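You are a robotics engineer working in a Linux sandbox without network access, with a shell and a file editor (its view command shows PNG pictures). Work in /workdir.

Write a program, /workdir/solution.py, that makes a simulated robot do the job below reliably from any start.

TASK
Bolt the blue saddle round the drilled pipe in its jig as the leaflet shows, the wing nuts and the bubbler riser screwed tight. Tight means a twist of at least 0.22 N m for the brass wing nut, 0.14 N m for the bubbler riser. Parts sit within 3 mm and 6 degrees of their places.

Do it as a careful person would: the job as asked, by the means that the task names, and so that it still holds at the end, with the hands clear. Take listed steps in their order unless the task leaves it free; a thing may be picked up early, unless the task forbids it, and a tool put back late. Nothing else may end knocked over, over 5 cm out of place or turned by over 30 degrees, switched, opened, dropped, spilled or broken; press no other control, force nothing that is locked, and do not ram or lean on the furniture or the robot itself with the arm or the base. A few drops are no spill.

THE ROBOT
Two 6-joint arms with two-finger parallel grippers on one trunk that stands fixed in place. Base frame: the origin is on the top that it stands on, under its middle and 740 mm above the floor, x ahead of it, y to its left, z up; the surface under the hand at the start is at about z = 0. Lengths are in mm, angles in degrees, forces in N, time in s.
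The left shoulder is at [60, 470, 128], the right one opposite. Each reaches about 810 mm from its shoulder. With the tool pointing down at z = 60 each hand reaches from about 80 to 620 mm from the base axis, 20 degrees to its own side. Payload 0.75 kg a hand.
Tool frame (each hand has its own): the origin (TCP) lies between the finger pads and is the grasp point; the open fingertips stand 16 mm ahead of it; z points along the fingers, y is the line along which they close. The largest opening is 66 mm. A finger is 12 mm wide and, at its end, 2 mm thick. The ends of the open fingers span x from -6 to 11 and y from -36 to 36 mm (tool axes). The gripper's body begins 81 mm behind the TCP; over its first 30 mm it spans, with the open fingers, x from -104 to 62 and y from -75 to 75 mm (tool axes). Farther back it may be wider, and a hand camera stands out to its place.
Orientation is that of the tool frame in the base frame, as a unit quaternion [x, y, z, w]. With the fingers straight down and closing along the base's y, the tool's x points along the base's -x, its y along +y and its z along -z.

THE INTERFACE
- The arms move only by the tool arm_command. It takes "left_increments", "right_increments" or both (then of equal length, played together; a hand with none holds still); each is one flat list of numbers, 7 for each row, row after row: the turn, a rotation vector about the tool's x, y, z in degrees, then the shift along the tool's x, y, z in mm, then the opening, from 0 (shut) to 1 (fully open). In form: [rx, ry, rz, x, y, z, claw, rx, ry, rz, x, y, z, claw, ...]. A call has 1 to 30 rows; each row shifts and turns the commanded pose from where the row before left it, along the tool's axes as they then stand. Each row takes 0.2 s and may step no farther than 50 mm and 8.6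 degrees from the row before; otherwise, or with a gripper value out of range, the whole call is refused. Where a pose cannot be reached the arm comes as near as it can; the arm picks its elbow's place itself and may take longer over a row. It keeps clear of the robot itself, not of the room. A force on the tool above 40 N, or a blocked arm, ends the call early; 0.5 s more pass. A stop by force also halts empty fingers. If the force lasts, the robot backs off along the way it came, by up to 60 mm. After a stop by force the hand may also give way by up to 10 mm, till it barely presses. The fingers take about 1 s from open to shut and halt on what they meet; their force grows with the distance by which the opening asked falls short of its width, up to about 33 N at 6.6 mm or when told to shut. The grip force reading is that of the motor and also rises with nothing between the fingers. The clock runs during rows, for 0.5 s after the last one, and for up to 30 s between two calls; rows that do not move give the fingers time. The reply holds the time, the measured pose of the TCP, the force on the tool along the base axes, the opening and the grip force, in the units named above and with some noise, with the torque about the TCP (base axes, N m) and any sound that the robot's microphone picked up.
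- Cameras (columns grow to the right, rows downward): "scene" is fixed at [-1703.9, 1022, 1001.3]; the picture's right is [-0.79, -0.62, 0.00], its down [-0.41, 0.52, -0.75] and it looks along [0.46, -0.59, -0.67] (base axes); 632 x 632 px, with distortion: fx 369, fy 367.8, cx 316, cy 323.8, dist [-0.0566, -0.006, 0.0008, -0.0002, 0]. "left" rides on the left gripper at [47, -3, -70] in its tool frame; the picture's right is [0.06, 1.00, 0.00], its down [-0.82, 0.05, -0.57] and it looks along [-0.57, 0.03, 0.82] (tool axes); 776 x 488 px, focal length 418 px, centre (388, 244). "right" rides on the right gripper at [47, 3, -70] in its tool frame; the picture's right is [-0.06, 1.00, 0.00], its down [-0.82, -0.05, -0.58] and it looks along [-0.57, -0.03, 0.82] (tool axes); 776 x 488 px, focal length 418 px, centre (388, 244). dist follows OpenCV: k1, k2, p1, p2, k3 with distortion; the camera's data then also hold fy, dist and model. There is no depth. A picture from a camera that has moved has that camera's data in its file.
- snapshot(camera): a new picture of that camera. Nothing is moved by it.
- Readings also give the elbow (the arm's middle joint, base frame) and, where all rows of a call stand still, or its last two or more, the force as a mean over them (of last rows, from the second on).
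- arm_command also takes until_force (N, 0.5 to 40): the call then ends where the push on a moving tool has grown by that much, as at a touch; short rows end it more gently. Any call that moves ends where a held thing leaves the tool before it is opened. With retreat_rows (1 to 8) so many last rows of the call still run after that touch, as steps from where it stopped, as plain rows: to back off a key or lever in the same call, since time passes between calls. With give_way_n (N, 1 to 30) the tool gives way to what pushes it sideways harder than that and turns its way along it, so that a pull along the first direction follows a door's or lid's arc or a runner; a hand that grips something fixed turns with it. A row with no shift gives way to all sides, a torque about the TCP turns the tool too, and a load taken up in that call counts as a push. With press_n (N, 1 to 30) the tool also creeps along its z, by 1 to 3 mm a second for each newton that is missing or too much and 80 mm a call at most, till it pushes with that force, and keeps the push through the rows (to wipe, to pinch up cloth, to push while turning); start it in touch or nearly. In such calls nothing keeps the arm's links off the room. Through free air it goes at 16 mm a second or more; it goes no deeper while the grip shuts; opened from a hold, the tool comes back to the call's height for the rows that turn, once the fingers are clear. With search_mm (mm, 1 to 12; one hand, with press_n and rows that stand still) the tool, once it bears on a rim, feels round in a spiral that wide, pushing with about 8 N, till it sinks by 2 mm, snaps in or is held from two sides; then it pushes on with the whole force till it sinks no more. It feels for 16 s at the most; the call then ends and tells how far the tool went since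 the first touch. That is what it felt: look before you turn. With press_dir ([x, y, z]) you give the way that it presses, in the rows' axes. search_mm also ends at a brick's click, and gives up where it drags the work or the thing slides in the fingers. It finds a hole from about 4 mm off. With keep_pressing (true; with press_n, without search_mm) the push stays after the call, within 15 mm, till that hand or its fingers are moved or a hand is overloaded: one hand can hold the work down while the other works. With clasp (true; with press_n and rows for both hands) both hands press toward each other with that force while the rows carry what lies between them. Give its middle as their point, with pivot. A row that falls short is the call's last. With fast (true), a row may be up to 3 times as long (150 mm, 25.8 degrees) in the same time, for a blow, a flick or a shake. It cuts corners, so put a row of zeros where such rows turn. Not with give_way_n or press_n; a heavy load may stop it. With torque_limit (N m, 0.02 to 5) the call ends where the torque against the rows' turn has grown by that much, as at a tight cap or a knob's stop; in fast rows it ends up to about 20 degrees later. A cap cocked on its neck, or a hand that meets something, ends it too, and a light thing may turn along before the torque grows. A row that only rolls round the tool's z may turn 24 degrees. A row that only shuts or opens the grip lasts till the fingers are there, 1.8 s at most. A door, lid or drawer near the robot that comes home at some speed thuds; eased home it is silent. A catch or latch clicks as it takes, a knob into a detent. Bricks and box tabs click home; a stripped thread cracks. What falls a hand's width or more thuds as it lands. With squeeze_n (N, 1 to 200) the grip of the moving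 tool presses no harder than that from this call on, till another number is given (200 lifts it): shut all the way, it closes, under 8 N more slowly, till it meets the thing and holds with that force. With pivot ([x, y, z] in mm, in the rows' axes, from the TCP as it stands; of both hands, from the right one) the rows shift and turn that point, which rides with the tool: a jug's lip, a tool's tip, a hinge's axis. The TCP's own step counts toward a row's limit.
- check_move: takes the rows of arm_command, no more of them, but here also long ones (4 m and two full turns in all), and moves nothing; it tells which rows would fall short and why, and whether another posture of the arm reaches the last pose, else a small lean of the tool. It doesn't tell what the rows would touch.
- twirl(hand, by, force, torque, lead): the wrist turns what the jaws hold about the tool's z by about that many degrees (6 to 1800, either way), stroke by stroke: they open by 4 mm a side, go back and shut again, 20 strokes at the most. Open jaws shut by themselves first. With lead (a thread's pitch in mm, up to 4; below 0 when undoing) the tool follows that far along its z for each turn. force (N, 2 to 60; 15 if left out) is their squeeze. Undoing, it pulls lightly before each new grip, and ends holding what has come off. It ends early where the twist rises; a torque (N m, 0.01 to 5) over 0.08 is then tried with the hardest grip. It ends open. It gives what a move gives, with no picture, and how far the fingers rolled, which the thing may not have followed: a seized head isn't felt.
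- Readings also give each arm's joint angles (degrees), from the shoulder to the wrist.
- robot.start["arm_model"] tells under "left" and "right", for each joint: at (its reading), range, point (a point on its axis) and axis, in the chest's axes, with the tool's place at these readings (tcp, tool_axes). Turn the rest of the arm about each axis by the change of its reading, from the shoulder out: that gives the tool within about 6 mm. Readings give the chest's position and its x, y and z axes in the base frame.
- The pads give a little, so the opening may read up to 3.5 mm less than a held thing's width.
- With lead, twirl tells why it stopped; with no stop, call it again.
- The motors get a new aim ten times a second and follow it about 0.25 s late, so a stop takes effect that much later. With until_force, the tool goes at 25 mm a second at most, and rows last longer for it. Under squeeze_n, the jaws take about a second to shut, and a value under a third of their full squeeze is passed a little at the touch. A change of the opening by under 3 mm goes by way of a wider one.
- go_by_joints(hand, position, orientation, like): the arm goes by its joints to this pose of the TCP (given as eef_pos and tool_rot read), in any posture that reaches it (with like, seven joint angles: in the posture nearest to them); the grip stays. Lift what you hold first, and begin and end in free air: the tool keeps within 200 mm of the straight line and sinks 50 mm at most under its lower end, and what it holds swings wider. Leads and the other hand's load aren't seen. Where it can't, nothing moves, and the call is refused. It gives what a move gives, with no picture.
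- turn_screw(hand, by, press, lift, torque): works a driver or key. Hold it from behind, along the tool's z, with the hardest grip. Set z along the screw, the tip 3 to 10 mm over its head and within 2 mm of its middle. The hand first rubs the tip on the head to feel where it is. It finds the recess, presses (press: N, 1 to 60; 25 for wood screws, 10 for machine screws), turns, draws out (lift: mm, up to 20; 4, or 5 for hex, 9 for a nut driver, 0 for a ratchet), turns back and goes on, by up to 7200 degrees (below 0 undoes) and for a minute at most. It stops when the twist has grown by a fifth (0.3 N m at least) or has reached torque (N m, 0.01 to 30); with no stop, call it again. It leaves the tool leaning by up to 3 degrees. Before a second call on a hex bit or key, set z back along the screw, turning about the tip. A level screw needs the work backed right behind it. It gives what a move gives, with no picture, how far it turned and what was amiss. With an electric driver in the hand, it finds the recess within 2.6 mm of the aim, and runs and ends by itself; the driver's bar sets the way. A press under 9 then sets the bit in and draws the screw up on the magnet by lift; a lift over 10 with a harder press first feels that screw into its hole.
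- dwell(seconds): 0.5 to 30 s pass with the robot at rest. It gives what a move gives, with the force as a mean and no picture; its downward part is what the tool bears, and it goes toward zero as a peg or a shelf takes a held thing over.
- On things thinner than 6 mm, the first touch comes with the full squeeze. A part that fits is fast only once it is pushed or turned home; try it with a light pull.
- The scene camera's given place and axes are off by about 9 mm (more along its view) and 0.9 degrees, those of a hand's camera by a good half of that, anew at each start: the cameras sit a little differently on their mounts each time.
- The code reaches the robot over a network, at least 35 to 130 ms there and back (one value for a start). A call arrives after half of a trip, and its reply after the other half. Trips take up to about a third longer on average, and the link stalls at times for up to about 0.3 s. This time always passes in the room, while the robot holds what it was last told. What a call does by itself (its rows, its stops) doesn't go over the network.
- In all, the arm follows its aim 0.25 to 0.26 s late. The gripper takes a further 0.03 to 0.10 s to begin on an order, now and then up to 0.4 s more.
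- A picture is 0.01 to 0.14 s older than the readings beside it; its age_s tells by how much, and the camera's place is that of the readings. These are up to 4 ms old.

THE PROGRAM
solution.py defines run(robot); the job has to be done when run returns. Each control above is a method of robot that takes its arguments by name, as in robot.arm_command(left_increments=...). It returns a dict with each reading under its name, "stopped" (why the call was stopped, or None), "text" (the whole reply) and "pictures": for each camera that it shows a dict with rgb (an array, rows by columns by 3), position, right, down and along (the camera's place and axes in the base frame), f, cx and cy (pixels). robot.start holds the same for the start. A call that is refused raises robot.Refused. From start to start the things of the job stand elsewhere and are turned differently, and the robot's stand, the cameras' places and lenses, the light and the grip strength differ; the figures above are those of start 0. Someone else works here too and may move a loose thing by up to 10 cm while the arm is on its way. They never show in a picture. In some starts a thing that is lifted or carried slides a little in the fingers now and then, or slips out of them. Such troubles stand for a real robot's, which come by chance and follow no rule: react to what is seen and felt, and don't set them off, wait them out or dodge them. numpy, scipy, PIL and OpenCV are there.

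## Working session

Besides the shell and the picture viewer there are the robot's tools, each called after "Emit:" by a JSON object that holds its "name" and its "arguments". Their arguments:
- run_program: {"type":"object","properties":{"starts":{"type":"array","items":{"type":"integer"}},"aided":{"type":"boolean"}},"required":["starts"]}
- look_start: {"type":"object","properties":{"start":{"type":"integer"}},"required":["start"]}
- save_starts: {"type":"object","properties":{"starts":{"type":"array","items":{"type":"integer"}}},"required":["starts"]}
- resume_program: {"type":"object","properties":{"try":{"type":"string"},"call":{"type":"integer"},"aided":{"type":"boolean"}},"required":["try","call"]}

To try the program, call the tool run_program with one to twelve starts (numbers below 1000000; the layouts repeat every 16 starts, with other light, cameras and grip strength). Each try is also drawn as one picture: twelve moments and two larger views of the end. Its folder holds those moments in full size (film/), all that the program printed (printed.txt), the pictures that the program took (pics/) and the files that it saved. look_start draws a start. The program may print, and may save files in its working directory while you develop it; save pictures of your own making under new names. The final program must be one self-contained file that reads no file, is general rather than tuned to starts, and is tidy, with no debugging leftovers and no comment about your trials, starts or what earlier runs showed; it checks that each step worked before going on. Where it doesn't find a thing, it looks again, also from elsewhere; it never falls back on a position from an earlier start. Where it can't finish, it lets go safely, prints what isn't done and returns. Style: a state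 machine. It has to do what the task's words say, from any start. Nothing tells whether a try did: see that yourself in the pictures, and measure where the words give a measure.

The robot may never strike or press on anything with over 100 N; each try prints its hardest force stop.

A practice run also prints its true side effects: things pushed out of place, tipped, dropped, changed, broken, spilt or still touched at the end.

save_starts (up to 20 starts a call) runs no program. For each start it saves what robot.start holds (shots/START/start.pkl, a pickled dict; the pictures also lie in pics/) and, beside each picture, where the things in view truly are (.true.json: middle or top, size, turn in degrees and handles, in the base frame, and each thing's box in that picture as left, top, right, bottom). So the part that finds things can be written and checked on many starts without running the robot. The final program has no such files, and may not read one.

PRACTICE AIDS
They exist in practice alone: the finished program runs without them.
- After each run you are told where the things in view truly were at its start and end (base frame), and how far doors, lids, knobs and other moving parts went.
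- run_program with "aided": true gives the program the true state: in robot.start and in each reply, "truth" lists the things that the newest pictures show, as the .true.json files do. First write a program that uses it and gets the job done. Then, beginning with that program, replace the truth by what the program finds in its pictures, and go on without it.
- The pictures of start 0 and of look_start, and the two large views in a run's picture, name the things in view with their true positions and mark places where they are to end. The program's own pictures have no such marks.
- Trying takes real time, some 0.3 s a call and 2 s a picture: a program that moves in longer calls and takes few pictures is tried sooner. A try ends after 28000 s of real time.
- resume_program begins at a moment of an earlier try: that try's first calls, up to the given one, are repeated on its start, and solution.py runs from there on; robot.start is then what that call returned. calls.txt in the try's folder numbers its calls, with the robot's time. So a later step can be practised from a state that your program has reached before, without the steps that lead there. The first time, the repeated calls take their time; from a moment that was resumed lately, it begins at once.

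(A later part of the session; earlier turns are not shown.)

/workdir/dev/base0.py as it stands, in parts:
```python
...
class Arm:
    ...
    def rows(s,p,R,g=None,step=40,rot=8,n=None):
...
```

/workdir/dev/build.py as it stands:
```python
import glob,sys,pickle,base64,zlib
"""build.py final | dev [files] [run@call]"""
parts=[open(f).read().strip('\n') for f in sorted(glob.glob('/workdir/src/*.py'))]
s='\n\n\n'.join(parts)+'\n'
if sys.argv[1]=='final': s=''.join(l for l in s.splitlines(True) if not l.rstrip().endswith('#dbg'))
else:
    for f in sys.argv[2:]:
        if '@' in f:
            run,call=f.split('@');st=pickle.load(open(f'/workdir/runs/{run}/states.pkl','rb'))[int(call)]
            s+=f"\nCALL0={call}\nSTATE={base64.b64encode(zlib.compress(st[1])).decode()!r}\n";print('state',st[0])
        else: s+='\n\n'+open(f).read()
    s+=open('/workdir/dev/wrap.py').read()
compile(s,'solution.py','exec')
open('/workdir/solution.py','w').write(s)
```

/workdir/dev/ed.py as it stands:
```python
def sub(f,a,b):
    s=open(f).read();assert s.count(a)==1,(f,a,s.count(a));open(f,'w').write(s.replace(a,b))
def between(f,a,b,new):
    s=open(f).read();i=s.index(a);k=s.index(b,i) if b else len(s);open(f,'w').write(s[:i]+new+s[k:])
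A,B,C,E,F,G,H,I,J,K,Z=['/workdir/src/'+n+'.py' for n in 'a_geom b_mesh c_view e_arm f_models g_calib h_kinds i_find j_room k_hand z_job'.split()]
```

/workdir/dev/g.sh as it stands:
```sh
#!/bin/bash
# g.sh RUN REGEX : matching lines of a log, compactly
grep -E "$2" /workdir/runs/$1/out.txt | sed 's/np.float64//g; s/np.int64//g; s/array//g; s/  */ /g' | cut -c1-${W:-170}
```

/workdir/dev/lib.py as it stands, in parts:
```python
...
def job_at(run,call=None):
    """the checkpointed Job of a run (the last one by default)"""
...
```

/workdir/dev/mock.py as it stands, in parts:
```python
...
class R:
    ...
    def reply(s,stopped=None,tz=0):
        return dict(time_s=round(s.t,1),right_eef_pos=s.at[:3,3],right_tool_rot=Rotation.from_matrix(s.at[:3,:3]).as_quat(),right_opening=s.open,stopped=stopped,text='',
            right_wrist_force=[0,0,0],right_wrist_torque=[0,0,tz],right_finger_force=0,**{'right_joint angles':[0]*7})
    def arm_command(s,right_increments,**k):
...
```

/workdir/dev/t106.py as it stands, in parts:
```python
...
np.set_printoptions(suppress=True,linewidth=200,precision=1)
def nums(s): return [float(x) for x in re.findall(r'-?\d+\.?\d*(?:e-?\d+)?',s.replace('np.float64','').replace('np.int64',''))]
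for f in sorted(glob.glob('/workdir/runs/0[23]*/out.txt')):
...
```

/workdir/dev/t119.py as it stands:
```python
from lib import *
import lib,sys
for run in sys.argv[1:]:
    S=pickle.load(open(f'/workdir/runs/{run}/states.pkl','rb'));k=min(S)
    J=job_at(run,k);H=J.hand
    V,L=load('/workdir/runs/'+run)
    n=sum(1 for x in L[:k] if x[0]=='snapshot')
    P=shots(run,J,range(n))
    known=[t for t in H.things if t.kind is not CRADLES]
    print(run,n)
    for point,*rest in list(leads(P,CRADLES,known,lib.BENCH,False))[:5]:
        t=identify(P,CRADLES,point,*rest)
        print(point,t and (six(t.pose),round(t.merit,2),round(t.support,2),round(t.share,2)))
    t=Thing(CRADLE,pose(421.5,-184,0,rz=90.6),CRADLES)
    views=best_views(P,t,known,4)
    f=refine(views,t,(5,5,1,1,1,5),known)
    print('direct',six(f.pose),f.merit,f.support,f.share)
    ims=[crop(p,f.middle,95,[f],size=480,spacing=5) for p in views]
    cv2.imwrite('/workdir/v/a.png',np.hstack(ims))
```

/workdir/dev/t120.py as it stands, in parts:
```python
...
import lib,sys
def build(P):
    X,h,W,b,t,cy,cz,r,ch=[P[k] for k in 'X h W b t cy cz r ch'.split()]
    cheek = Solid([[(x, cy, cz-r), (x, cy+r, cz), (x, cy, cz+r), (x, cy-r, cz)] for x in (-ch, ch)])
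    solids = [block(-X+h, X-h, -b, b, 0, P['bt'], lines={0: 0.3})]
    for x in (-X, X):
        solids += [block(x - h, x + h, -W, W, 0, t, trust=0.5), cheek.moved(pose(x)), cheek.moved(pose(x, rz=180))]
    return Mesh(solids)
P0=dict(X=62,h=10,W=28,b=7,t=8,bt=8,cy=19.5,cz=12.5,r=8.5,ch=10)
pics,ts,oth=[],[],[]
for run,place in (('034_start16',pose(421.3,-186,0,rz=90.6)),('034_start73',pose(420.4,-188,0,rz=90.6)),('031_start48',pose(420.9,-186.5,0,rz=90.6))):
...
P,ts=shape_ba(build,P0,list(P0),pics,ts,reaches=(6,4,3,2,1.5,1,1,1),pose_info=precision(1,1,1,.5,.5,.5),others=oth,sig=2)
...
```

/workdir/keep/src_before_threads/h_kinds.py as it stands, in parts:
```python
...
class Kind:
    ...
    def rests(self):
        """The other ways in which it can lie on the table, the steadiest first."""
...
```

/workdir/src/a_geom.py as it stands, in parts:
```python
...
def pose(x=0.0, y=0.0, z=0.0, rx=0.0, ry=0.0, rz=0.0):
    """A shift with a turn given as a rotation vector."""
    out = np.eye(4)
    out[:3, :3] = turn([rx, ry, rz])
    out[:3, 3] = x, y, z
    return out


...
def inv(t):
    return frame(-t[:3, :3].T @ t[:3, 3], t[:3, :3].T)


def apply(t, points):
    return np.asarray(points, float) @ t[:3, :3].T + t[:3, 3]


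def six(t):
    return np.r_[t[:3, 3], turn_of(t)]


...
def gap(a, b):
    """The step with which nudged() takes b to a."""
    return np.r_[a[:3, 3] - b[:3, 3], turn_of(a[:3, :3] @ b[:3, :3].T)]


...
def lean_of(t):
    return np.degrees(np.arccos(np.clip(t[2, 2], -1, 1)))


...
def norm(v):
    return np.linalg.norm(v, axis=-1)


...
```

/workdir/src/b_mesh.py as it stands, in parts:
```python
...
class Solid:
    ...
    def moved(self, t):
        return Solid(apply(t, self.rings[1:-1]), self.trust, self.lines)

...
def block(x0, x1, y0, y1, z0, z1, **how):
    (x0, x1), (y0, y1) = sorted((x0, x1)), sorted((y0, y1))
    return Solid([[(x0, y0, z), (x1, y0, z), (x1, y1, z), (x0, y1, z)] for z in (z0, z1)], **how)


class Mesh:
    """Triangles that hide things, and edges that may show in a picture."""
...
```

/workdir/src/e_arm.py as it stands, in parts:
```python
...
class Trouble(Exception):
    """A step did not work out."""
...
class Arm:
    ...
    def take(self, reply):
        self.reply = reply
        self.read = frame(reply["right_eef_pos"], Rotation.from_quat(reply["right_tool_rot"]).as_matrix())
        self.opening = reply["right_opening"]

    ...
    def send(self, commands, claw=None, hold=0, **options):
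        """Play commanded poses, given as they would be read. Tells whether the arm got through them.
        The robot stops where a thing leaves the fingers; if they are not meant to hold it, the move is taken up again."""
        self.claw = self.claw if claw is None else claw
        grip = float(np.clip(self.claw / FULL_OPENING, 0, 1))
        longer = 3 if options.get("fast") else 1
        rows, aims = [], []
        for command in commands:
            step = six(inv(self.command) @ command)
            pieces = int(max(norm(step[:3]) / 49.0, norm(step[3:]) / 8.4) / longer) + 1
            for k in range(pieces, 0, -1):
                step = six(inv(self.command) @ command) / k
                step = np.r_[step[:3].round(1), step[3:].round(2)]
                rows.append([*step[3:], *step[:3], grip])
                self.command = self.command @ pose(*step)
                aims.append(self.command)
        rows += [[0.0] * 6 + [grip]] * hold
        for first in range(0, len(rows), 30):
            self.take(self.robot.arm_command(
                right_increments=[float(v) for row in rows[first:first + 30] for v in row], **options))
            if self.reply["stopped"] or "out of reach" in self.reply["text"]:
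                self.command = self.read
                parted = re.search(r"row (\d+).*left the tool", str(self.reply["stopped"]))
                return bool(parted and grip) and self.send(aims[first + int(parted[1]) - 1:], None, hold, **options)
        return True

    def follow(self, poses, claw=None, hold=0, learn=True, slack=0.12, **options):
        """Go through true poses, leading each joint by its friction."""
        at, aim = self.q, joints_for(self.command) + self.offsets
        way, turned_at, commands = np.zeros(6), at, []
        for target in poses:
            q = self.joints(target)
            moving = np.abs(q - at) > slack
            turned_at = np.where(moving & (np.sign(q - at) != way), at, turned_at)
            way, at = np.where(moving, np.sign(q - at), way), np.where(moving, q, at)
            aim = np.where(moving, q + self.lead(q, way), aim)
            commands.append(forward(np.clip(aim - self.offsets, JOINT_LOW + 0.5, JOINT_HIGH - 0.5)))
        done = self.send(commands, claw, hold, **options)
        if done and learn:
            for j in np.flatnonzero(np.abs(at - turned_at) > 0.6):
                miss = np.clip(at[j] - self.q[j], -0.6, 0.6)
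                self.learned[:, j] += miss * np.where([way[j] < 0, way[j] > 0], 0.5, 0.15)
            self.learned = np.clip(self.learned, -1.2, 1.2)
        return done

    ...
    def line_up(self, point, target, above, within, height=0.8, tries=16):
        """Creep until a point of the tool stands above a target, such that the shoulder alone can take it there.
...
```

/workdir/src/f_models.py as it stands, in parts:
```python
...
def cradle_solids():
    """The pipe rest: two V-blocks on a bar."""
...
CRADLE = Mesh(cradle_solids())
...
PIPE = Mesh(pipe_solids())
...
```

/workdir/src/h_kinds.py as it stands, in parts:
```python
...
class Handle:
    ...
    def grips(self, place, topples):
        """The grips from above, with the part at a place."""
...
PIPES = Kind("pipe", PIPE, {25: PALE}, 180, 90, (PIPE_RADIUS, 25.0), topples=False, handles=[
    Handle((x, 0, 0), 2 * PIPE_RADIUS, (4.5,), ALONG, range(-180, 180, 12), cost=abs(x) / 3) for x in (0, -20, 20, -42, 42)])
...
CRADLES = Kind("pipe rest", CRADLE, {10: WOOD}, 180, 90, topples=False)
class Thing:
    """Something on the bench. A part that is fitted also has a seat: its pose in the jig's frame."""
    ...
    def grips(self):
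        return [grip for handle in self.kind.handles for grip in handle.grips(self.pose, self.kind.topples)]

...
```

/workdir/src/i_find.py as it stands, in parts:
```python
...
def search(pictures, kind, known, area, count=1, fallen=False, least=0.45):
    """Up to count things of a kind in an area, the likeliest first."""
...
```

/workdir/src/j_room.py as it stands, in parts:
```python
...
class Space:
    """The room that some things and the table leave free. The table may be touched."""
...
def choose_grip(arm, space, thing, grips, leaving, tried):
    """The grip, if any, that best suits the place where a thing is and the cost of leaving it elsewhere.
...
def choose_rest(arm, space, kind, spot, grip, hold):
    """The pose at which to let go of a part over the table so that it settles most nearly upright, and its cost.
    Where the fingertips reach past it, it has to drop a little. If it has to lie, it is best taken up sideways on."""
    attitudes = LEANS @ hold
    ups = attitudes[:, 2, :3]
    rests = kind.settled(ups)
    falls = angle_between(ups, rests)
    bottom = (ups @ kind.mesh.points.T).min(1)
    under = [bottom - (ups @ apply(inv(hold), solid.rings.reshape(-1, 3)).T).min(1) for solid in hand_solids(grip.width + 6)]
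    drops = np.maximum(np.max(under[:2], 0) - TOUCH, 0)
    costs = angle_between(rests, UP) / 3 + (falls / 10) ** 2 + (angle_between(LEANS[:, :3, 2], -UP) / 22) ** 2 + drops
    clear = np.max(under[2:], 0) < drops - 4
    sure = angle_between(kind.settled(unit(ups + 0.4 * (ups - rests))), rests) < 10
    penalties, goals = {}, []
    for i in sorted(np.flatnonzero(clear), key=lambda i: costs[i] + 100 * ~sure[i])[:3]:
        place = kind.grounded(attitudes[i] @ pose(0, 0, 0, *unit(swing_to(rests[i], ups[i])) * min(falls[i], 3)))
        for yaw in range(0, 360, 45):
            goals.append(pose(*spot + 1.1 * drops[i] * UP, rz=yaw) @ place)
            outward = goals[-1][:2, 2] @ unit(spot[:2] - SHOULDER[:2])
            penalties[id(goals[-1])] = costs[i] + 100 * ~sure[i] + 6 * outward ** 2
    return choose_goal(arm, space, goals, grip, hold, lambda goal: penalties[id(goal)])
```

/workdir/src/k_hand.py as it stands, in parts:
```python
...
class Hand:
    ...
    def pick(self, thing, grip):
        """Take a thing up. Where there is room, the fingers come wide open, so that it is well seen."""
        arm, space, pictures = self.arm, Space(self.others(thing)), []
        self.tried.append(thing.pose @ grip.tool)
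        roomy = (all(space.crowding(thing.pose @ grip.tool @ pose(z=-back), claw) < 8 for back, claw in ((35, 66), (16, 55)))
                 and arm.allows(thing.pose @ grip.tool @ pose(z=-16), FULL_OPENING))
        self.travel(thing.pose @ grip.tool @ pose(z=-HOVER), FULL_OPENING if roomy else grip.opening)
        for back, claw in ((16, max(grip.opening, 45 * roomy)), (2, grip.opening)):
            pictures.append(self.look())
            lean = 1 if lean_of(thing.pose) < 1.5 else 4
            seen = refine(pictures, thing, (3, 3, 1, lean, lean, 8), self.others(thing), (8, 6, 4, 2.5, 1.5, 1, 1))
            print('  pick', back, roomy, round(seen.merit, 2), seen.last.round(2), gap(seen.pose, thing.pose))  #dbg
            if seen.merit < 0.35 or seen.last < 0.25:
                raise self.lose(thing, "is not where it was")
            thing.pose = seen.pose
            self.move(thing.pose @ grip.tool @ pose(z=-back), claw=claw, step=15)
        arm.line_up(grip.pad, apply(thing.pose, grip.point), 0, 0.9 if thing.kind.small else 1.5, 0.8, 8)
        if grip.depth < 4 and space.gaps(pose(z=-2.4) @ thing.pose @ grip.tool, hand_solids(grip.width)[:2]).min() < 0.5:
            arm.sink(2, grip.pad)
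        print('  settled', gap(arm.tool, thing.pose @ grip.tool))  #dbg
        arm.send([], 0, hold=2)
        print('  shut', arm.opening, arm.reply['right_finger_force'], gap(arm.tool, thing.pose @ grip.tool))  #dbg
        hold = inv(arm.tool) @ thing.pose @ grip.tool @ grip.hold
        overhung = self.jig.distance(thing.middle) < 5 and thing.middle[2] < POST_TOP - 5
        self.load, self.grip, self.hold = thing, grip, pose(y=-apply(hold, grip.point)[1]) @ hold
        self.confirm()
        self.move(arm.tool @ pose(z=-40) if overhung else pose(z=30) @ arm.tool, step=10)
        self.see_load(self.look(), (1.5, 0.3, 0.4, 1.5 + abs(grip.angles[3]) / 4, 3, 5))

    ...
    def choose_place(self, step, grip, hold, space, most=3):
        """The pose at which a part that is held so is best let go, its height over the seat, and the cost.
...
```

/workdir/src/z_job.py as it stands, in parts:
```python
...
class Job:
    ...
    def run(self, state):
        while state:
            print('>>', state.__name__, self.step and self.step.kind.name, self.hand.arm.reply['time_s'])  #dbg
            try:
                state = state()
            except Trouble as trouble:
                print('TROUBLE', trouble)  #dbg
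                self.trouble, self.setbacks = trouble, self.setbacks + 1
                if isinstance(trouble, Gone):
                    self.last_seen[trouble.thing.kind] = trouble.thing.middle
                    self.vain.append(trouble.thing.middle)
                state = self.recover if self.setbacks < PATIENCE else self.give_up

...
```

View /workdir/v/a.png

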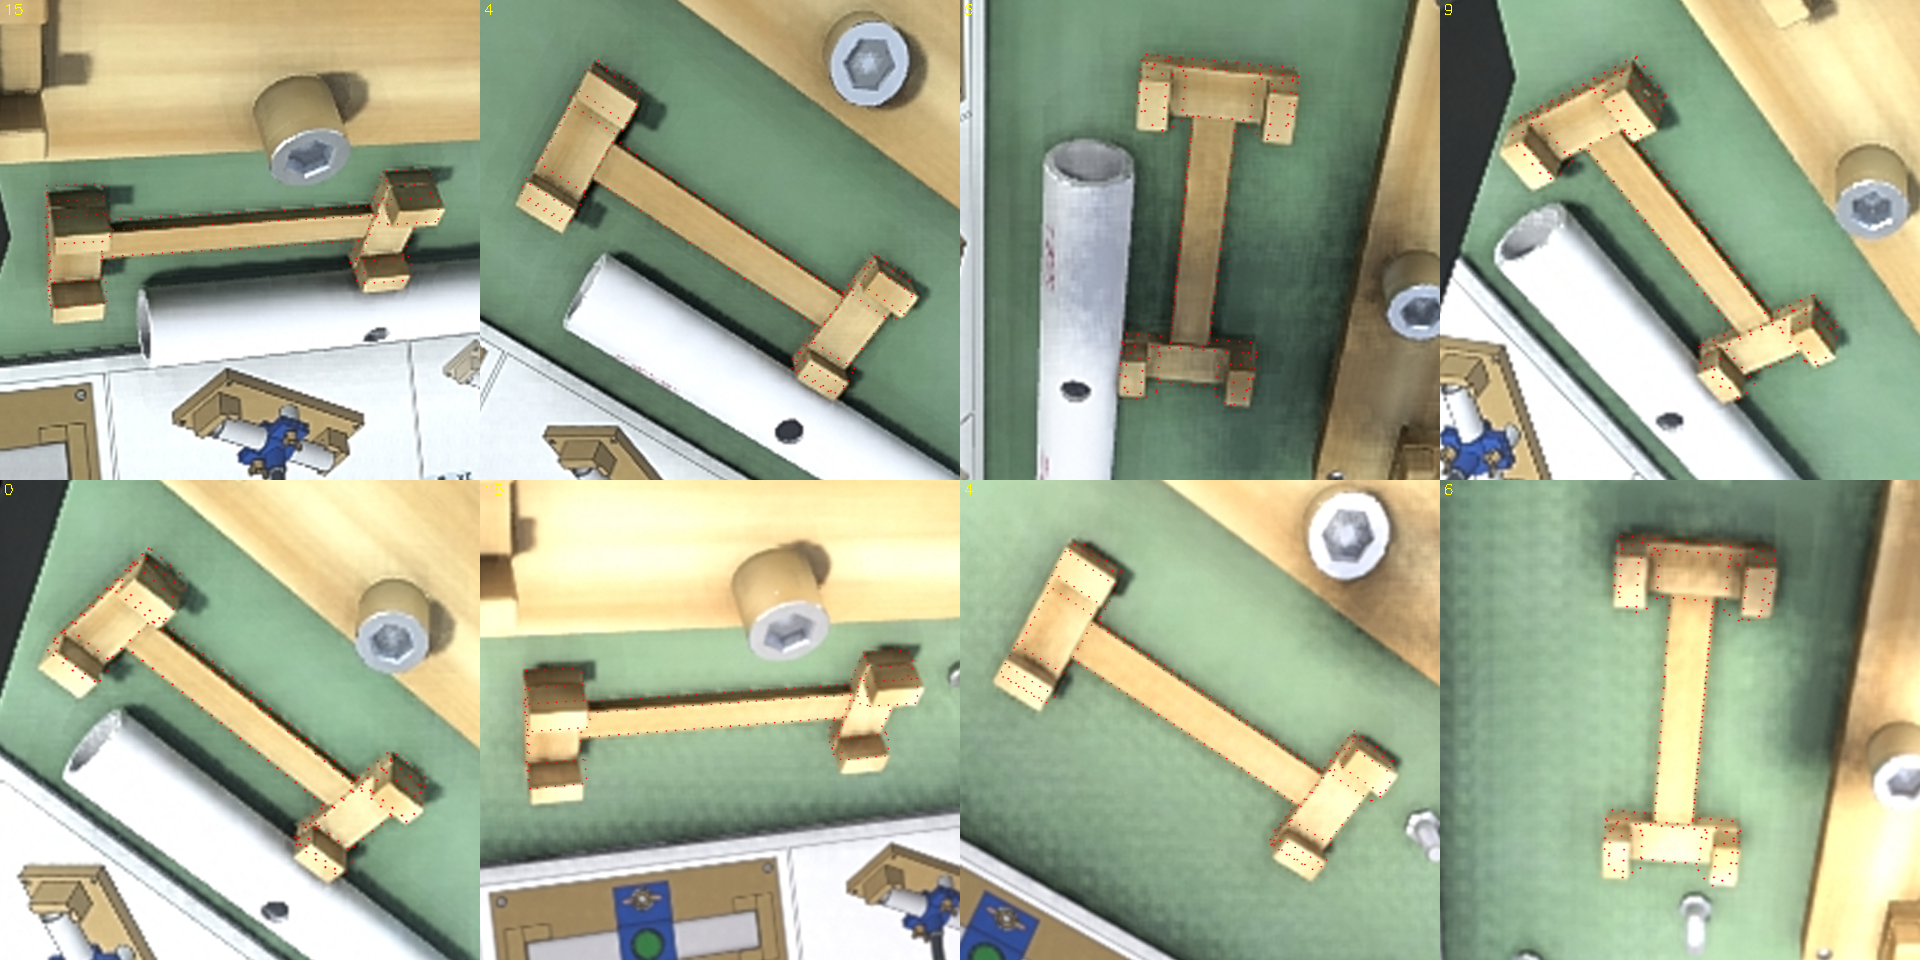

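```bash
cd /workdir/dev && python3 - <<'EOF'
s=open('t120.py').read()
a=s.index('def build');b=s.index('pics,ts,oth')
s=s[:a]+'''def build(P):
    X,h,W,b,t,yi,H,bt=[P[k] for k in 'X h W b t yi H bt'.split()]
    solids = [block(-X+h, X-h, -b, b, 0, bt, lines={0: 0.3})]
    for x in (-X, X):
        solids += [block(x - h, x + h, -yi, yi, 0, t, lines={0:.3}), block(x-h,x+h,yi,W,0,H,lines={0:.3}), block(x-h,x+h,-W,-yi,0,H,lines={0:.3})]
    return Mesh(solids)
P0=dict(X=65,h=10,W=27.5,b=8,t=8,bt=6,yi=17.5,H=22)
'''+s[b:]
open('t120.py','w').write(s)
EOF
python3 t120.py
```

```text
[ 421.58 -183.89   -1.42   -0.55   -0.78   90.76] 0.8585394170922998
[ 420.86 -191.5    -1.67   -0.63   -0.48   89.8 ] 0.7947327378714767
[ 420.95 -184.31   -1.41   -0.52   -0.79   90.72] 0.7619842820267487
rms 0.282 {'X': 65.26, 'h': 9.88, 'W': 27.82, 'b': 7.88, 't': 7.38, 'bt': 5.33, 'yi': 17.33, 'H': 20.51}
```

View /workdir/v/a.png

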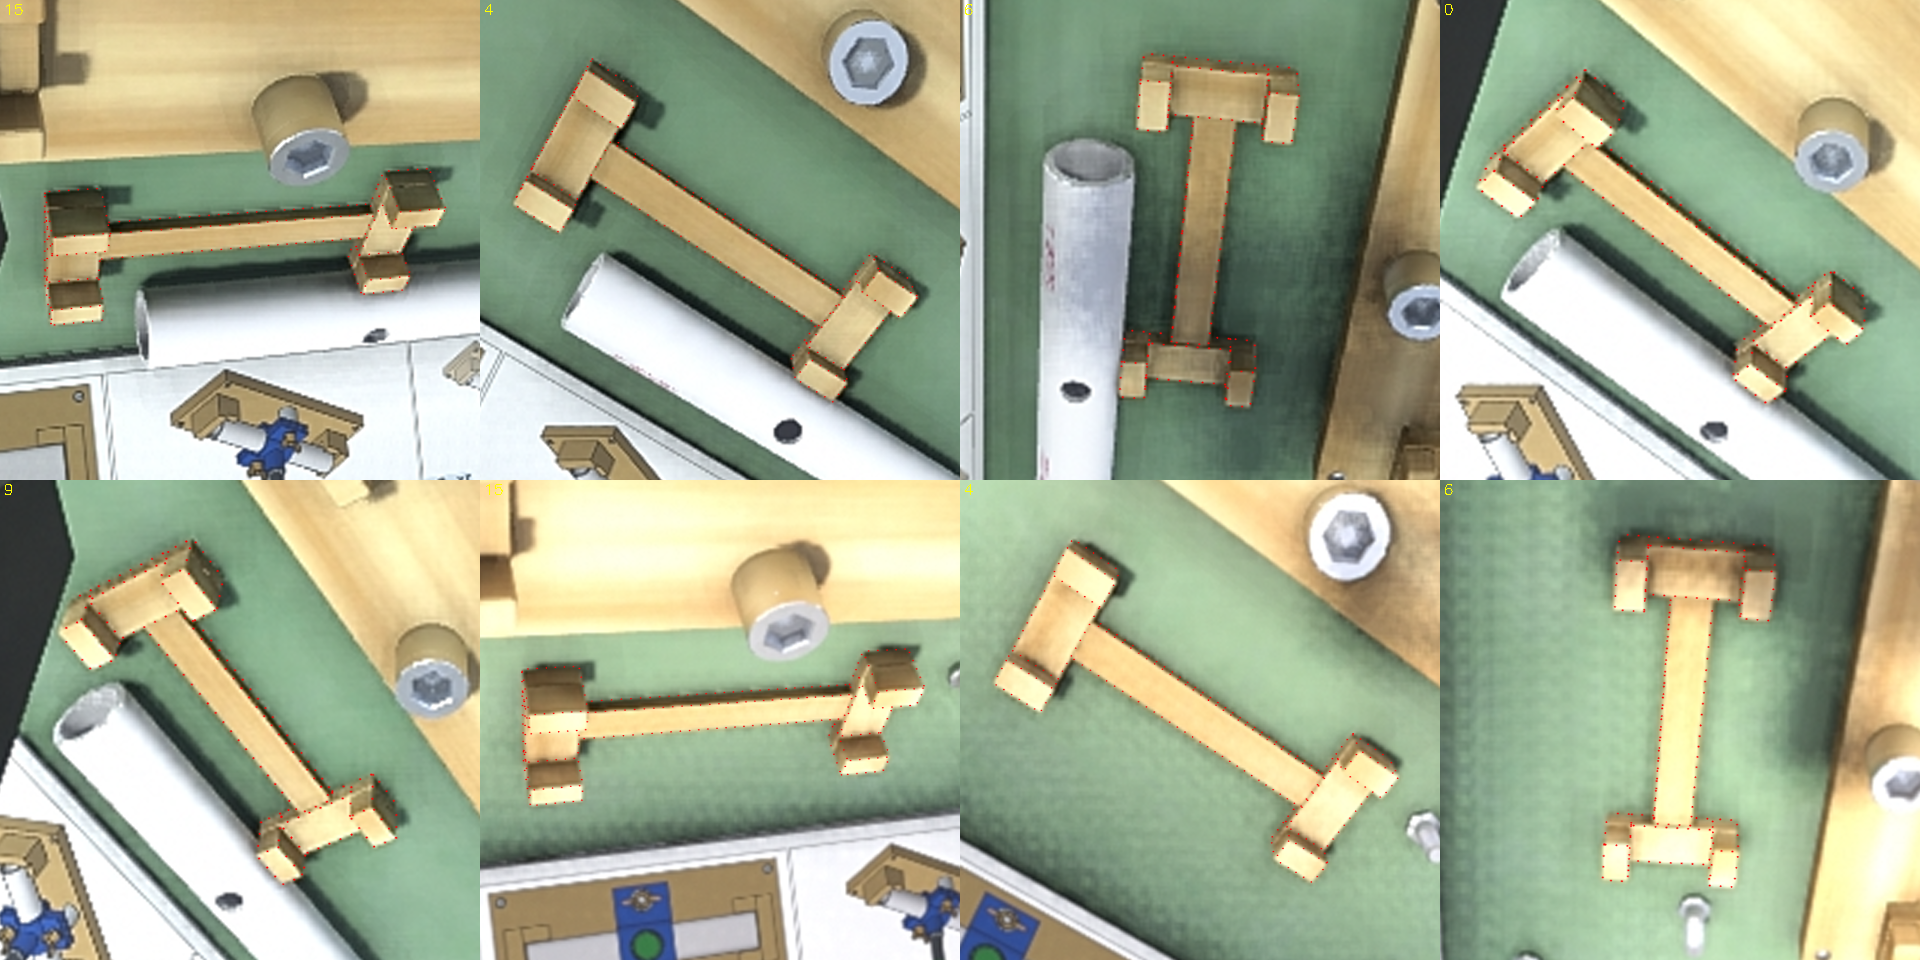

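```bash
cd /workdir/dev && python3 - <<'EOF'
from ed import *
between(F,'def cradle_solids():','RIDGES =','''def cradle_solids():
    """The pipe rest: two troughs on a bar."""
    trough = [block(-10, 10, y0, y1, 0, top, lines={0: 0.3}) for y0, y1, top in ((-28, -17.4, 21.3), (-17.4, 17.4, 7.7), (17.4, 28, 21.3))]
    return [block(-55, 55, -8, 8, 0, 5.6, lines={0: 0.3}), *(solid.moved(pose(x)) for solid in trough for x in (-65, 65))]


''')
EOF
sed -n 52,64p ../src/f_models.py; python3 t119.py 034_start16 034_start73 031_start48 | cut -c1-150; grep -h "settled" ../runs/03[0-4]*/out.txt | python3 -c "
import sys,re,numpy as np
a=np.array([[float(x) for x in re.findall(r'-?\d+\.\d*',l)][:3] for l in sys.stdin])
print(len(a),np.percentile(a[:,2],[0,1,5,50,95,99,100]),np.sort(a[:,2])[-12:],np.sort(np.hypot(a[:,0],a[:,1]))[-12:])"
```

```text
def cradle_solids():
    """The pipe rest: two troughs on a bar."""
    trough = [block(-10, 10, y0, y1, 0, top, lines={0: 0.3}) for y0, y1, top in ((-28, -17.4, 21.3), (-17.4, 17.4, 7.7), (17.4, 28, 21.3))]
    return [block(-55, 55, -8, 8, 0, 5.6, lines={0: 0.3}), *(solid.moved(pose(x)) for solid in trough for x in (-65, 65))]


RIDGES = (0.0, -55.0)
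TURRET = Mesh([lathe([(108, 0), (108, 20), (76, 20), (76, 75), (58, 75), (58, 160)], 16)])
MAST = Mesh([lathe([(55, 0), (55, 60), (40, 60), (40, 560)], 16)])
CRADLE = Mesh(cradle_solids())
LEAFLET = Mesh([Solid([[(0, y, 0), (193, y, 0), (153, y, 265)] for y in (210, -210)], lines={0: 0.3, 1: 0.3})])
JIG = Mesh(jig_solids())
034_start16 19
[ 211. -589.    0.] (array([ 179.13, -557.61,    0.3 ,    0.79,    0.08,  176.15]), np.float64(0.33), np.float64(0.33), 0.49)
[ 148. -580.    0.] (array([ 180.52, -551.31,   -0.04,   -0.75,    0.06,  170.54]), np.float64(0.24), np.float64(0.26), 0.42)
[ 445. -157.    0.] (array([ 421.81, -183.9 ,   -1.04,   -0.29,   -0.23,   90.55]), np.float64(0.83), np.float64(0.83), 0.84)
[ 436. -220.    0.] (array([ 421.42, -183.93,   -0.87,   -0.13,   -0.12,   90.72]), np.float64(0.85), np.float64(0.85), 0.84)
[ 265. -616.    0.] (array([ 266.94, -618.26,    0.87,    0.04,    0.17,   95.83]), np.float64(0.17), np.float64(0.19), 0.4)
direct [ 421.55 -183.93   -1.07   -0.17   -0.38   90.77] 0.8638774055526581 0.8638774055526581 0.8027262252946177
034_start73 19
[ 211. -589.    0.] (array([ 195.07, -558.37,    0.91,    0.83,   -0.1 ,  177.02]), np.float64(0.35), np.float64(0.35), 0.54)
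[ 148. -580.    0.] (array([ 171.77, -558.14,    0.81,    0.54,    0.01,  176.84]), np.float64(0.34), np.float64(0.34), 0.5)
[ 418. -229.    0.] (array([ 420.76, -191.77,   -0.69,   -0.19,   -0.11,   89.81]), np.float64(0.81), np.float64(0.81), 0.76)
[ 238. -643.    0.] (array([ 236.84, -666.79,    1.09,   -0.12,    0.21,   86.89]), np.float64(0.14), np.float64(0.18), 0.32)
[ 409. -166.    0.] (array([ 420.63, -191.56,   -0.85,   -0.11,   -0.01,   89.86]), np.float64(0.84), np.float64(0.84), 0.8)
direct [ 420.79 -188.04   -0.98   -0.26    0.03   89.7 ] 0.5752566104710503 0.5752566104710503 0.7138511287469194
031_start48 19
[ 220. -589.    0.] (array([ 200.89, -554.17,    1.38,    1.01,   -0.33,  178.27]), np.float64(0.36), np.float64(0.36), 0.53)
[ 436. -193.    0.] (array([ 420.82, -184.38,   -0.95,   -0.06,   -0.17,   90.67]), np.float64(0.82), np.float64(0.82), 0.73)
[ 166. -562.    0.] (array([ 200.86, -554.33,    1.27,    1.15,   -0.17,  177.91]), np.float64(0.34), np.float64(0.34), 0.53)
[ 463. -139.    0.] (array([ 437.  , -163.54,   -0.82,    0.18,   -0.52,   92.31]), np.float64(0.14), np.float64(0.25), 0.16)
[ 409. -247.    0.] (array([ 421.09, -211.71,   -0.76,   -0.04,   -0.07,   90.71]), np.float64(0.29), np.float64(0.32), 0.41)
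direct [ 420.86 -184.36   -1.08   -0.14   -0.35   90.71] 0.7885751358217605 0.7885751358217605 0.7212368816682531
335 [-2.49   -1.9848 -1.016  -0.07    0.82    1.2198  8.64  ] [0.89 0.96 0.97 0.98 1.11 1.17 1.19 1.2  1.23 1.34 1.76 8.64] [1.56115342 1.60327789 1.63865799 1.69955877 1.77552809 1.7812636
 1.83831445 1.8391846  1.84878338 1.86603858 1.99484335 4.44063059]
```

```bash
cd /workdir/dev && python3 - <<'EOF'
from ed import *
sub(F,'''    trough = [block(-10, 10, y0, y1, 0, top, lines={0: 0.3}) for y0, y1, top in ((-28, -17.4, 21.3), (-17.4, 17.4, 7.7), (17.4, 28, 21.3))]
''','''    trough = [block(-10, 10, y0, y1, 0, top, lines={0: 0.3})
              for y0, y1, top in ((-28, -17.4, 21.3), (-17.4, 17.4, 7.7), (17.4, 28, 21.3))]
''')
sub(J,"    clear = np.max(under[2:], 0) < drops - 4\n","    clear = (np.max(under[2:], 0) < drops - 4) & (kind.topples | (np.abs(rests[:, 0]) < 0.5))\n")
sub(J,'''it is best taken up sideways on."""''','''it is best taken up sideways on.
    The pipe is never stood on end."""''')
sub(K,'''        arm.line_up(grip.pad, apply(thing.pose, grip.point), 0, 0.9 if thing.kind.small else 1.5, 0.8, 8)
''','''        point = apply(thing.pose, grip.point)
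        print('  arrived', gap(arm.tool, thing.pose @ grip.tool))  #dbg
        if norm(apply(arm.tool, grip.pad) - point) < 7.5:
            arm.line_up(grip.pad, point, 0, 0.9 if thing.kind.small else 1.5, 0.8, 8)
        if norm(apply(arm.tool, grip.pad) - point) > 3.5:
            raise Trouble(f"the fingers do not get round the {thing.kind.name}")
''')
EOF
cat > t121.py <<'EOF'
from lib import *
import lib,builtins,sys
J=job_at('034_start16',166);H=J.hand;A=H.arm
A.allows=lambda *a:True
H.tried=[]
H.things.append(Thing(CRADLE,pose(421.4,-184,0,rz=90.7),CRADLES))
step=[s for s in J.steps if s.kind is PIPES][0]
space=Space(H.things)
spot=np.array([413.38,-401.3,0])
place=pose(465.4,-121,16,rz=90.3)
for place in (place,pose(486.44,-125.47,16,-127.5,-127.06,0)):
  for it in range(4):
    th=Thing(PIPE,place,PIPES)
    g=choose_grip(A,space,th,th.grips(),lambda g:H.choose_place(step,g,g.hold,space)[2],[])
    if g: print('direct');break
    g=choose_grip(A,space,th,th.grips(),lambda g:choose_rest(A,space,PIPES,spot,g,g.hold)[1],[])
    place=choose_rest(A,space,PIPES,spot,g,g.hold)[0];print('rest',six(place),lean_of(place),place[2,0])
EOF
python3 t121.py | sed 's/np.float64//g;s/array//g;s/np.int64//g'
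```

```text
  grip pipe 9.6 (([-20.,   0.,   0.]), ([ 2.5,  0. , 11.5]), ((0), (0), (0), (0)))
direct
  grip pipe inf None
  grip pipe 52.5 (([0., 0., 0.]), ([ 2.5,  0. , 11.5]), ((0), (-12), (168), (0)))
rest [ 413.38 -401.29   25.69   -7.69  146.85  -87.04] 118.14550941127936 -0.09067674614193538
  grip pipe inf None
  grip pipe 34.0 (([0., 0., 0.]), ([ 2.5,  0. , 11.5]), ((180), (12), (-108), (0)))
rest [ 413.38 -401.29   32.11    1.74   80.7  -142.44] 58.42857297751156 -0.15624358214152254
  grip pipe 19.2 (([42.,  0.,  0.]), ([ 2.5,  0. , 11.5]), ((180), (-12), (-36), (0)))
direct
```

```bash
cd /workdir/dev && python3 - <<'EOF'
from ed import *
between(E,'''        rows, aims = [], []
        for command in commands:''','''    def follow(self''','''        rows, aims = [], [self.command]
        for command in commands:
            step = six(inv(aims[-1]) @ command)
            pieces = int(max(norm(step[:3]) / 49.0, norm(step[3:]) / 8.4) / longer) + 1
            for k in range(pieces, 0, -1):
                step = six(inv(aims[-1]) @ command) / k
                step = np.r_[step[:3].round(1), step[3:].round(2)]
                rows.append([*step[3:], *step[:3], grip])
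                aims.append(aims[-1] @ pose(*step))
        rows += [[0.0] * 6 + [grip]] * hold
        for first in range(0, len(rows), 30):
            self.take(self.robot.arm_command(
                right_increments=[float(v) for row in rows[first:first + 30] for v in row], **options))
            self.command = aims[:first + 31][-1]
            if self.reply["stopped"] or "out of reach" in self.reply["text"]:
                self.command = self.read
                parted = re.search(r"row (\\d+).*left the tool", str(self.reply["stopped"]))
                return bool(parted and grip) and self.send(aims[first + int(parted[1]):], None, hold, **options)
        return True

''')
sub(Z,"            except Trouble as trouble:\n                print('TROUBLE'","            except (Trouble, self.robot.Refused, np.linalg.LinAlgError) as trouble:\n                print('TROUBLE'")
EOF
cd .. && sed -n '/def send/,/def follow/p' src/e_arm.py && python3 dev/build.py dev && python3 dev/mock.py 020_start3 42 | tail -2 && cp -r src keep/src_035; grep -n "Refused" dev/*.py | head
```

```text
    def send(self, commands, claw=None, hold=0, **options):
        """Play commanded poses, given as they would be read. Tells whether the arm got through them.
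        The robot stops where a thing leaves the fingers; if they are not meant to hold it, the move is taken up again."""
        self.claw = self.claw if claw is None else claw
        grip = float(np.clip(self.claw / FULL_OPENING, 0, 1))
        longer = 3 if options.get("fast") else 1
        rows, aims = [], [self.command]
        for command in commands:
            step = six(inv(aims[-1]) @ command)
            pieces = int(max(norm(step[:3]) / 49.0, norm(step[3:]) / 8.4) / longer) + 1
            for k in range(pieces, 0, -1):
                step = six(inv(aims[-1]) @ command) / k
                step = np.r_[step[:3].round(1), step[3:].round(2)]
                rows.append([*step[3:], *step[:3], grip])
                aims.append(aims[-1] @ pose(*step))
        rows += [[0.0] * 6 + [grip]] * hold
        for first in range(0, len(rows), 30):
            self.take(self.robot.arm_command(
                right_increments=[float(v) for row in rows[first:first + 30] for v in row], **options))
            self.command = aims[:first + 31][-1]
            if self.reply["stopped"] or "out of reach" in self.reply["text"]:
                self.command = self.read
                parted = re.search(r"row (\d+).*left the tool", str(self.reply["stopped"]))
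                return bool(parted and grip) and self.send(aims[first + int(parted[1]):], None, hold, **options)
        return True

    def follow(self, poses, claw=None, hold=0, learn=True, slack=0.12, **options):
Done: the saddle is bolted round the pipe; the wing nuts and the riser are tight.
338 96 12.87918210029602
dev/base0.py:40:    def __init__(s,r): s.r=r; s.start=r.start; s.log=[('start',{},s.strip(r.start))]; s.Refused=r.Refused
dev/e3.py:12:        except self.robot.Refused:
dev/mock.py:11:    Refused=KeyError
dev/p1.py:9:        except robot.Refused as e: r = {'text': 'REFUSED ' + str(e)}
dev/wrap.py:7:    def __init__(s,r): s.r=r; s.start=r.start; s.log=[('start',{},s.strip(r.start))]; s.Refused=r.Refused; s.n=0; s.shots=0; s.fits=[]; s.states={}; s.last_truth=r.start.get('truth') or []
```

```bash
cd /workdir && sed -i 's/    Refused=KeyError/    Refused=type("Refused",(Exception,),{})/' dev/mock.py && python3 dev/mock.py 020_start3 42 | tail -1
```

```text
338 96 12.199299812316895
```

Emit:
{"name": "run_program", "arguments": {"starts": [1008,1010,1011,1012,1013,1015,1020,1021,1022,1023], "aided": true}}

```text
start 1008: the simulator could not run this start; take another

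start 1010: the simulator could not run this start; take another

start 1011: the simulator could not run this start; take another

start 1012: the program ran to its end; ended at 1097 s after 641 calls; force stops 0; side effects: none; picture: runs/035_start1012/film.png
truly, at the start (base frame, mm): lower saddle half middle [152.0, -136.0, 10.0], turned -28.0 degrees; drilled pipe middle [420.0, -174.0, 25.0], turned -91.0 degrees; saddle outlet middle [509.0, -514.0, 22.0], turned -5.0 degrees; saddle bolt middle [357.0, -440.0, 15.0], turned -18.0 degrees; bubbler riser middle [360.0, -493.0, 44.0], turned -151.0 degrees; torn diaphragm middle [440.0, 330.0, 16.0], turned -90.0 degrees; green valve bonnet middle [350.0, 650.0, 29.0], turned -90.0 degrees; valve leaflet middle [629.0, 460.0, 133.0], turned -90.0 degrees; tray middle [380.0, 225.0, 12.0], turned -90.0 degrees; new diaphragm middle [270.0, 245.0, 16.0], turned -90.0 degrees; test gauge middle [245.0, -600.0, 44.0], turned -90.0 degrees; washer board middle [352.0, 119.0, 8.0], turned -87.0 degrees; pipe rest middle [419.0, -174.0, 11.0], turned -91.0 degrees; pump parts board middle [160.0, -600.0, 10.0], turned -90.0 degrees
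truly, at the end (base frame, mm): drilled pipe middle [301.0, -191.0, 48.0], turned -90.0 degrees; saddle outlet middle [300.0, -190.0, 72.0], turned 90.0 degrees; saddle bolt middle [260.0, -190.0, 51.0], turned 81.0 degrees; saddle washer middle [260.0, -190.0, 55.0], turned -172.0 degrees; brass wing nut middle [260.0, -190.0, 68.0], turned -13.0 degrees; bubbler riser middle [300.0, -190.0, 127.0], turned 62.0 degrees; torn diaphragm middle [440.0, 330.0, 16.0], turned -90.0 degrees; green valve bonnet middle [350.0, 650.0, 29.0], turned -90.0 degrees; valve leaflet middle [629.0, 460.0, 133.0], turned -90.0 degrees; tray middle [380.0, 225.0, 12.0], turned -90.0 degrees; pipe rest middle [420.0, -174.0, 11.0], turned -91.0 degrees; new diaphragm middle [270.0, 245.0, 16.0], turned -90.0 degrees; saddle leaflet middle [607.0, -117.0, 133.0], turned -87.0 degrees; washer board middle [352.0, 119.0, 8.0], turned -87.0 degrees
>> finish None 1096.4
Done: the saddle is bolted round the pipe; the wing nuts and the riser are tight.
 cpu 374

start 1013: the simulator could not run this start; take another

start 1015: the simulator could not run this start; take another

start 1020: the simulator could not run this start; take another

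start 1021: the program ran to its end; ended at 1029 s after 598 calls; force stops 0; side effects: none; picture: runs/035_start1021/film.png
truly, at the start (base frame, mm): lower saddle half middle [128.0, -268.0, 10.0], turned -168.0 degrees; drilled pipe middle [408.0, -306.0, 25.0], turned -90.0 degrees; saddle outlet middle [406.0, -535.0, 22.0], turned -118.0 degrees; saddle bolt middle [376.0, -136.0, 15.0], turned -160.0 degrees; brass wing nut middle [304.0, -465.0, 12.0], turned -24.0 degrees; brass wing nut middle [473.0, -435.0, 12.0], turned -158.0 degrees; bubbler riser middle [201.0, -535.0, 44.0], turned 116.0 degrees; green valve bonnet middle [350.0, 550.0, 29.0], turned -90.0 degrees; valve leaflet middle [629.0, 360.0, 133.0], turned -90.0 degrees; test gauge middle [245.0, -700.0, 44.0], turned -90.0 degrees; pipe rest middle [407.0, -306.0, 11.0], turned -90.0 degrees; torn diaphragm middle [440.0, 230.0, 16.0], turned -90.0 degrees; saddle leaflet middle [612.0, -326.0, 133.0], turned -90.0 degrees; pump parts board middle [160.0, -700.0, 10.0], turned -90.0 degrees; orange barrel seal middle [75.0, -700.0, 18.0], turned -90.0 degrees; new diaphragm middle [270.0, 145.0, 16.0], turned -90.0 degrees
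truly, at the end (base frame, mm): lower saddle half middle [300.0, -290.0, 36.0], turned 90.0 degrees; drilled pipe middle [300.0, -289.0, 48.0], turned -90.0 degrees; saddle outlet middle [300.0, -290.0, 72.0], turned -90.0 degrees; saddle bolt middle [260.0, -290.0, 51.0], turned -159.0 degrees; saddle washer middle [260.0, -290.0, 55.0], turned 168.0 degrees; brass wing nut middle [260.0, -290.0, 68.0], turned 165.0 degrees; bubbler riser middle [299.0, -290.0, 127.0], turned -108.0 degrees; green valve bonnet middle [350.0, 550.0, 29.0], turned -90.0 degrees; pipe rest middle [406.0, -306.0, 11.0], turned -90.0 degrees; valve leaflet middle [629.0, 360.0, 133.0], turned -90.0 degrees; torn diaphragm middle [440.0, 230.0, 16.0], turned -90.0 degrees; saddle leaflet middle [612.0, -326.0, 133.0], turned -90.0 degrees; washer board middle [449.0, -1.0, 8.0], turned -94.0 degrees; new diaphragm middle [270.0, 145.0, 16.0], turned -90.0 degrees; tray middle [380.0, 125.0, 12.0], turned -90.0 degrees
>> finish None 1028.1
Done: the saddle is bolted round the pipe; the wing nuts and the riser are tight.
 cpu 356

start 1022: the simulator could not run this start; take another

start 1023: the simulator could not run this start; take another
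```

```bash
cd /workdir; ls runs | tail -14; uptime; free -m; df -h . | tail -1; for s in 1012 1021; do echo "== $s"; W=150 dev/g.sh 035_start$s 'TROUBLE|slid\?|refused|arrived' ; done; ls runs/035_start1008 runs/035_start1010 2>&1 | head -20
```

```text
034_start72
034_start73
034_start74
034_start75
035_start1008
035_start1010
035_start1011
035_start1012
035_start1013
035_start1015
035_start1020
035_start1021
035_start1022
035_start1023
 07:36:25 up 14:49,  0 users,  load average: 0.00, 0.02, 1.77
               total        used        free      shared  buff/cache   available
Mem:            3991         282        3803          13          59        3709
Swap:              0           0           0
/dev/vda        252G  6.0G   76G   8% /
== 1012
 arrived [ 0.46 1.22 2.11 0.02 -0.18 0.27]
 arrived [ 0.7 -0.71 0.93 -0.06 -0.07 0.17]
 arrived [ 0.35 0.8 1.1 -0.31 0.02 0.11]
 arrived [ 1.06 0.28 1.51 -0.25 -0.09 -0.07]
 arrived [ 1.28 -0.05 1.19 0.16 0.04 0.33]
 arrived [0.03 0.43 1.41 0.06 0.13 0.14]
 arrived [ 0.98 -1.24 1.26 -0.17 -0.33 -0.33]
 slid? 0.44 0.46 64 69 [ 0.02 0.11 -0.54 0.17 -6.84 -0.35]
 arrived [ 1.68 -3.03 -0.48 0.03 0.16 -0.07]
 arrived [ 0.11 0.44 1.89 0.07 -0.1 -0.3 ]
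 arrived [ 1.57 -1.41 1.64 -0.06 -0.3 -0.04]
 arrived [-0.84 1.05 1.9 0.14 -0.06 -0.08]
 arrived [-0.27 1.24 -0.32 0.34 0.4 -0.2 ]
== 1021
 arrived [ 0.18 -0.76 1.63 0.26 0.09 -0.25]
 arrived [ 0.84 0.02 1.17 -0.15 0.13 -0.44]
 arrived [-0.37 0.29 2.7 0.25 0.1 0.09]
 arrived [ 0.23 -1.21 0.28 0.02 0.14 -0.34]
 arrived [-0.65 -0.83 -1.89 -0.58 0.25 0.12]
 arrived [-0.07 0.22 2.84 0.06 -0.04 -0.14]
 arrived [ 0.13 -1.24 0.37 -0.18 -0.04 0.32]
 arrived [ 1.15 -0.98 0.69 0.16 0.1 -0.21]
 arrived [ 0.56 0.45 2.54 -0.11 -0.06 0.57]
 arrived [ 0.17 0.6 1.84 -0.3 -0.16 0.04]
 arrived [-0.89 0.35 1.45 -0.14 0.07 0.16]
runs/035_start1008:
out.txt
pics
printed.txt
solution.py

runs/035_start1010:
out.txt
pics
printed.txt
solution.py
```

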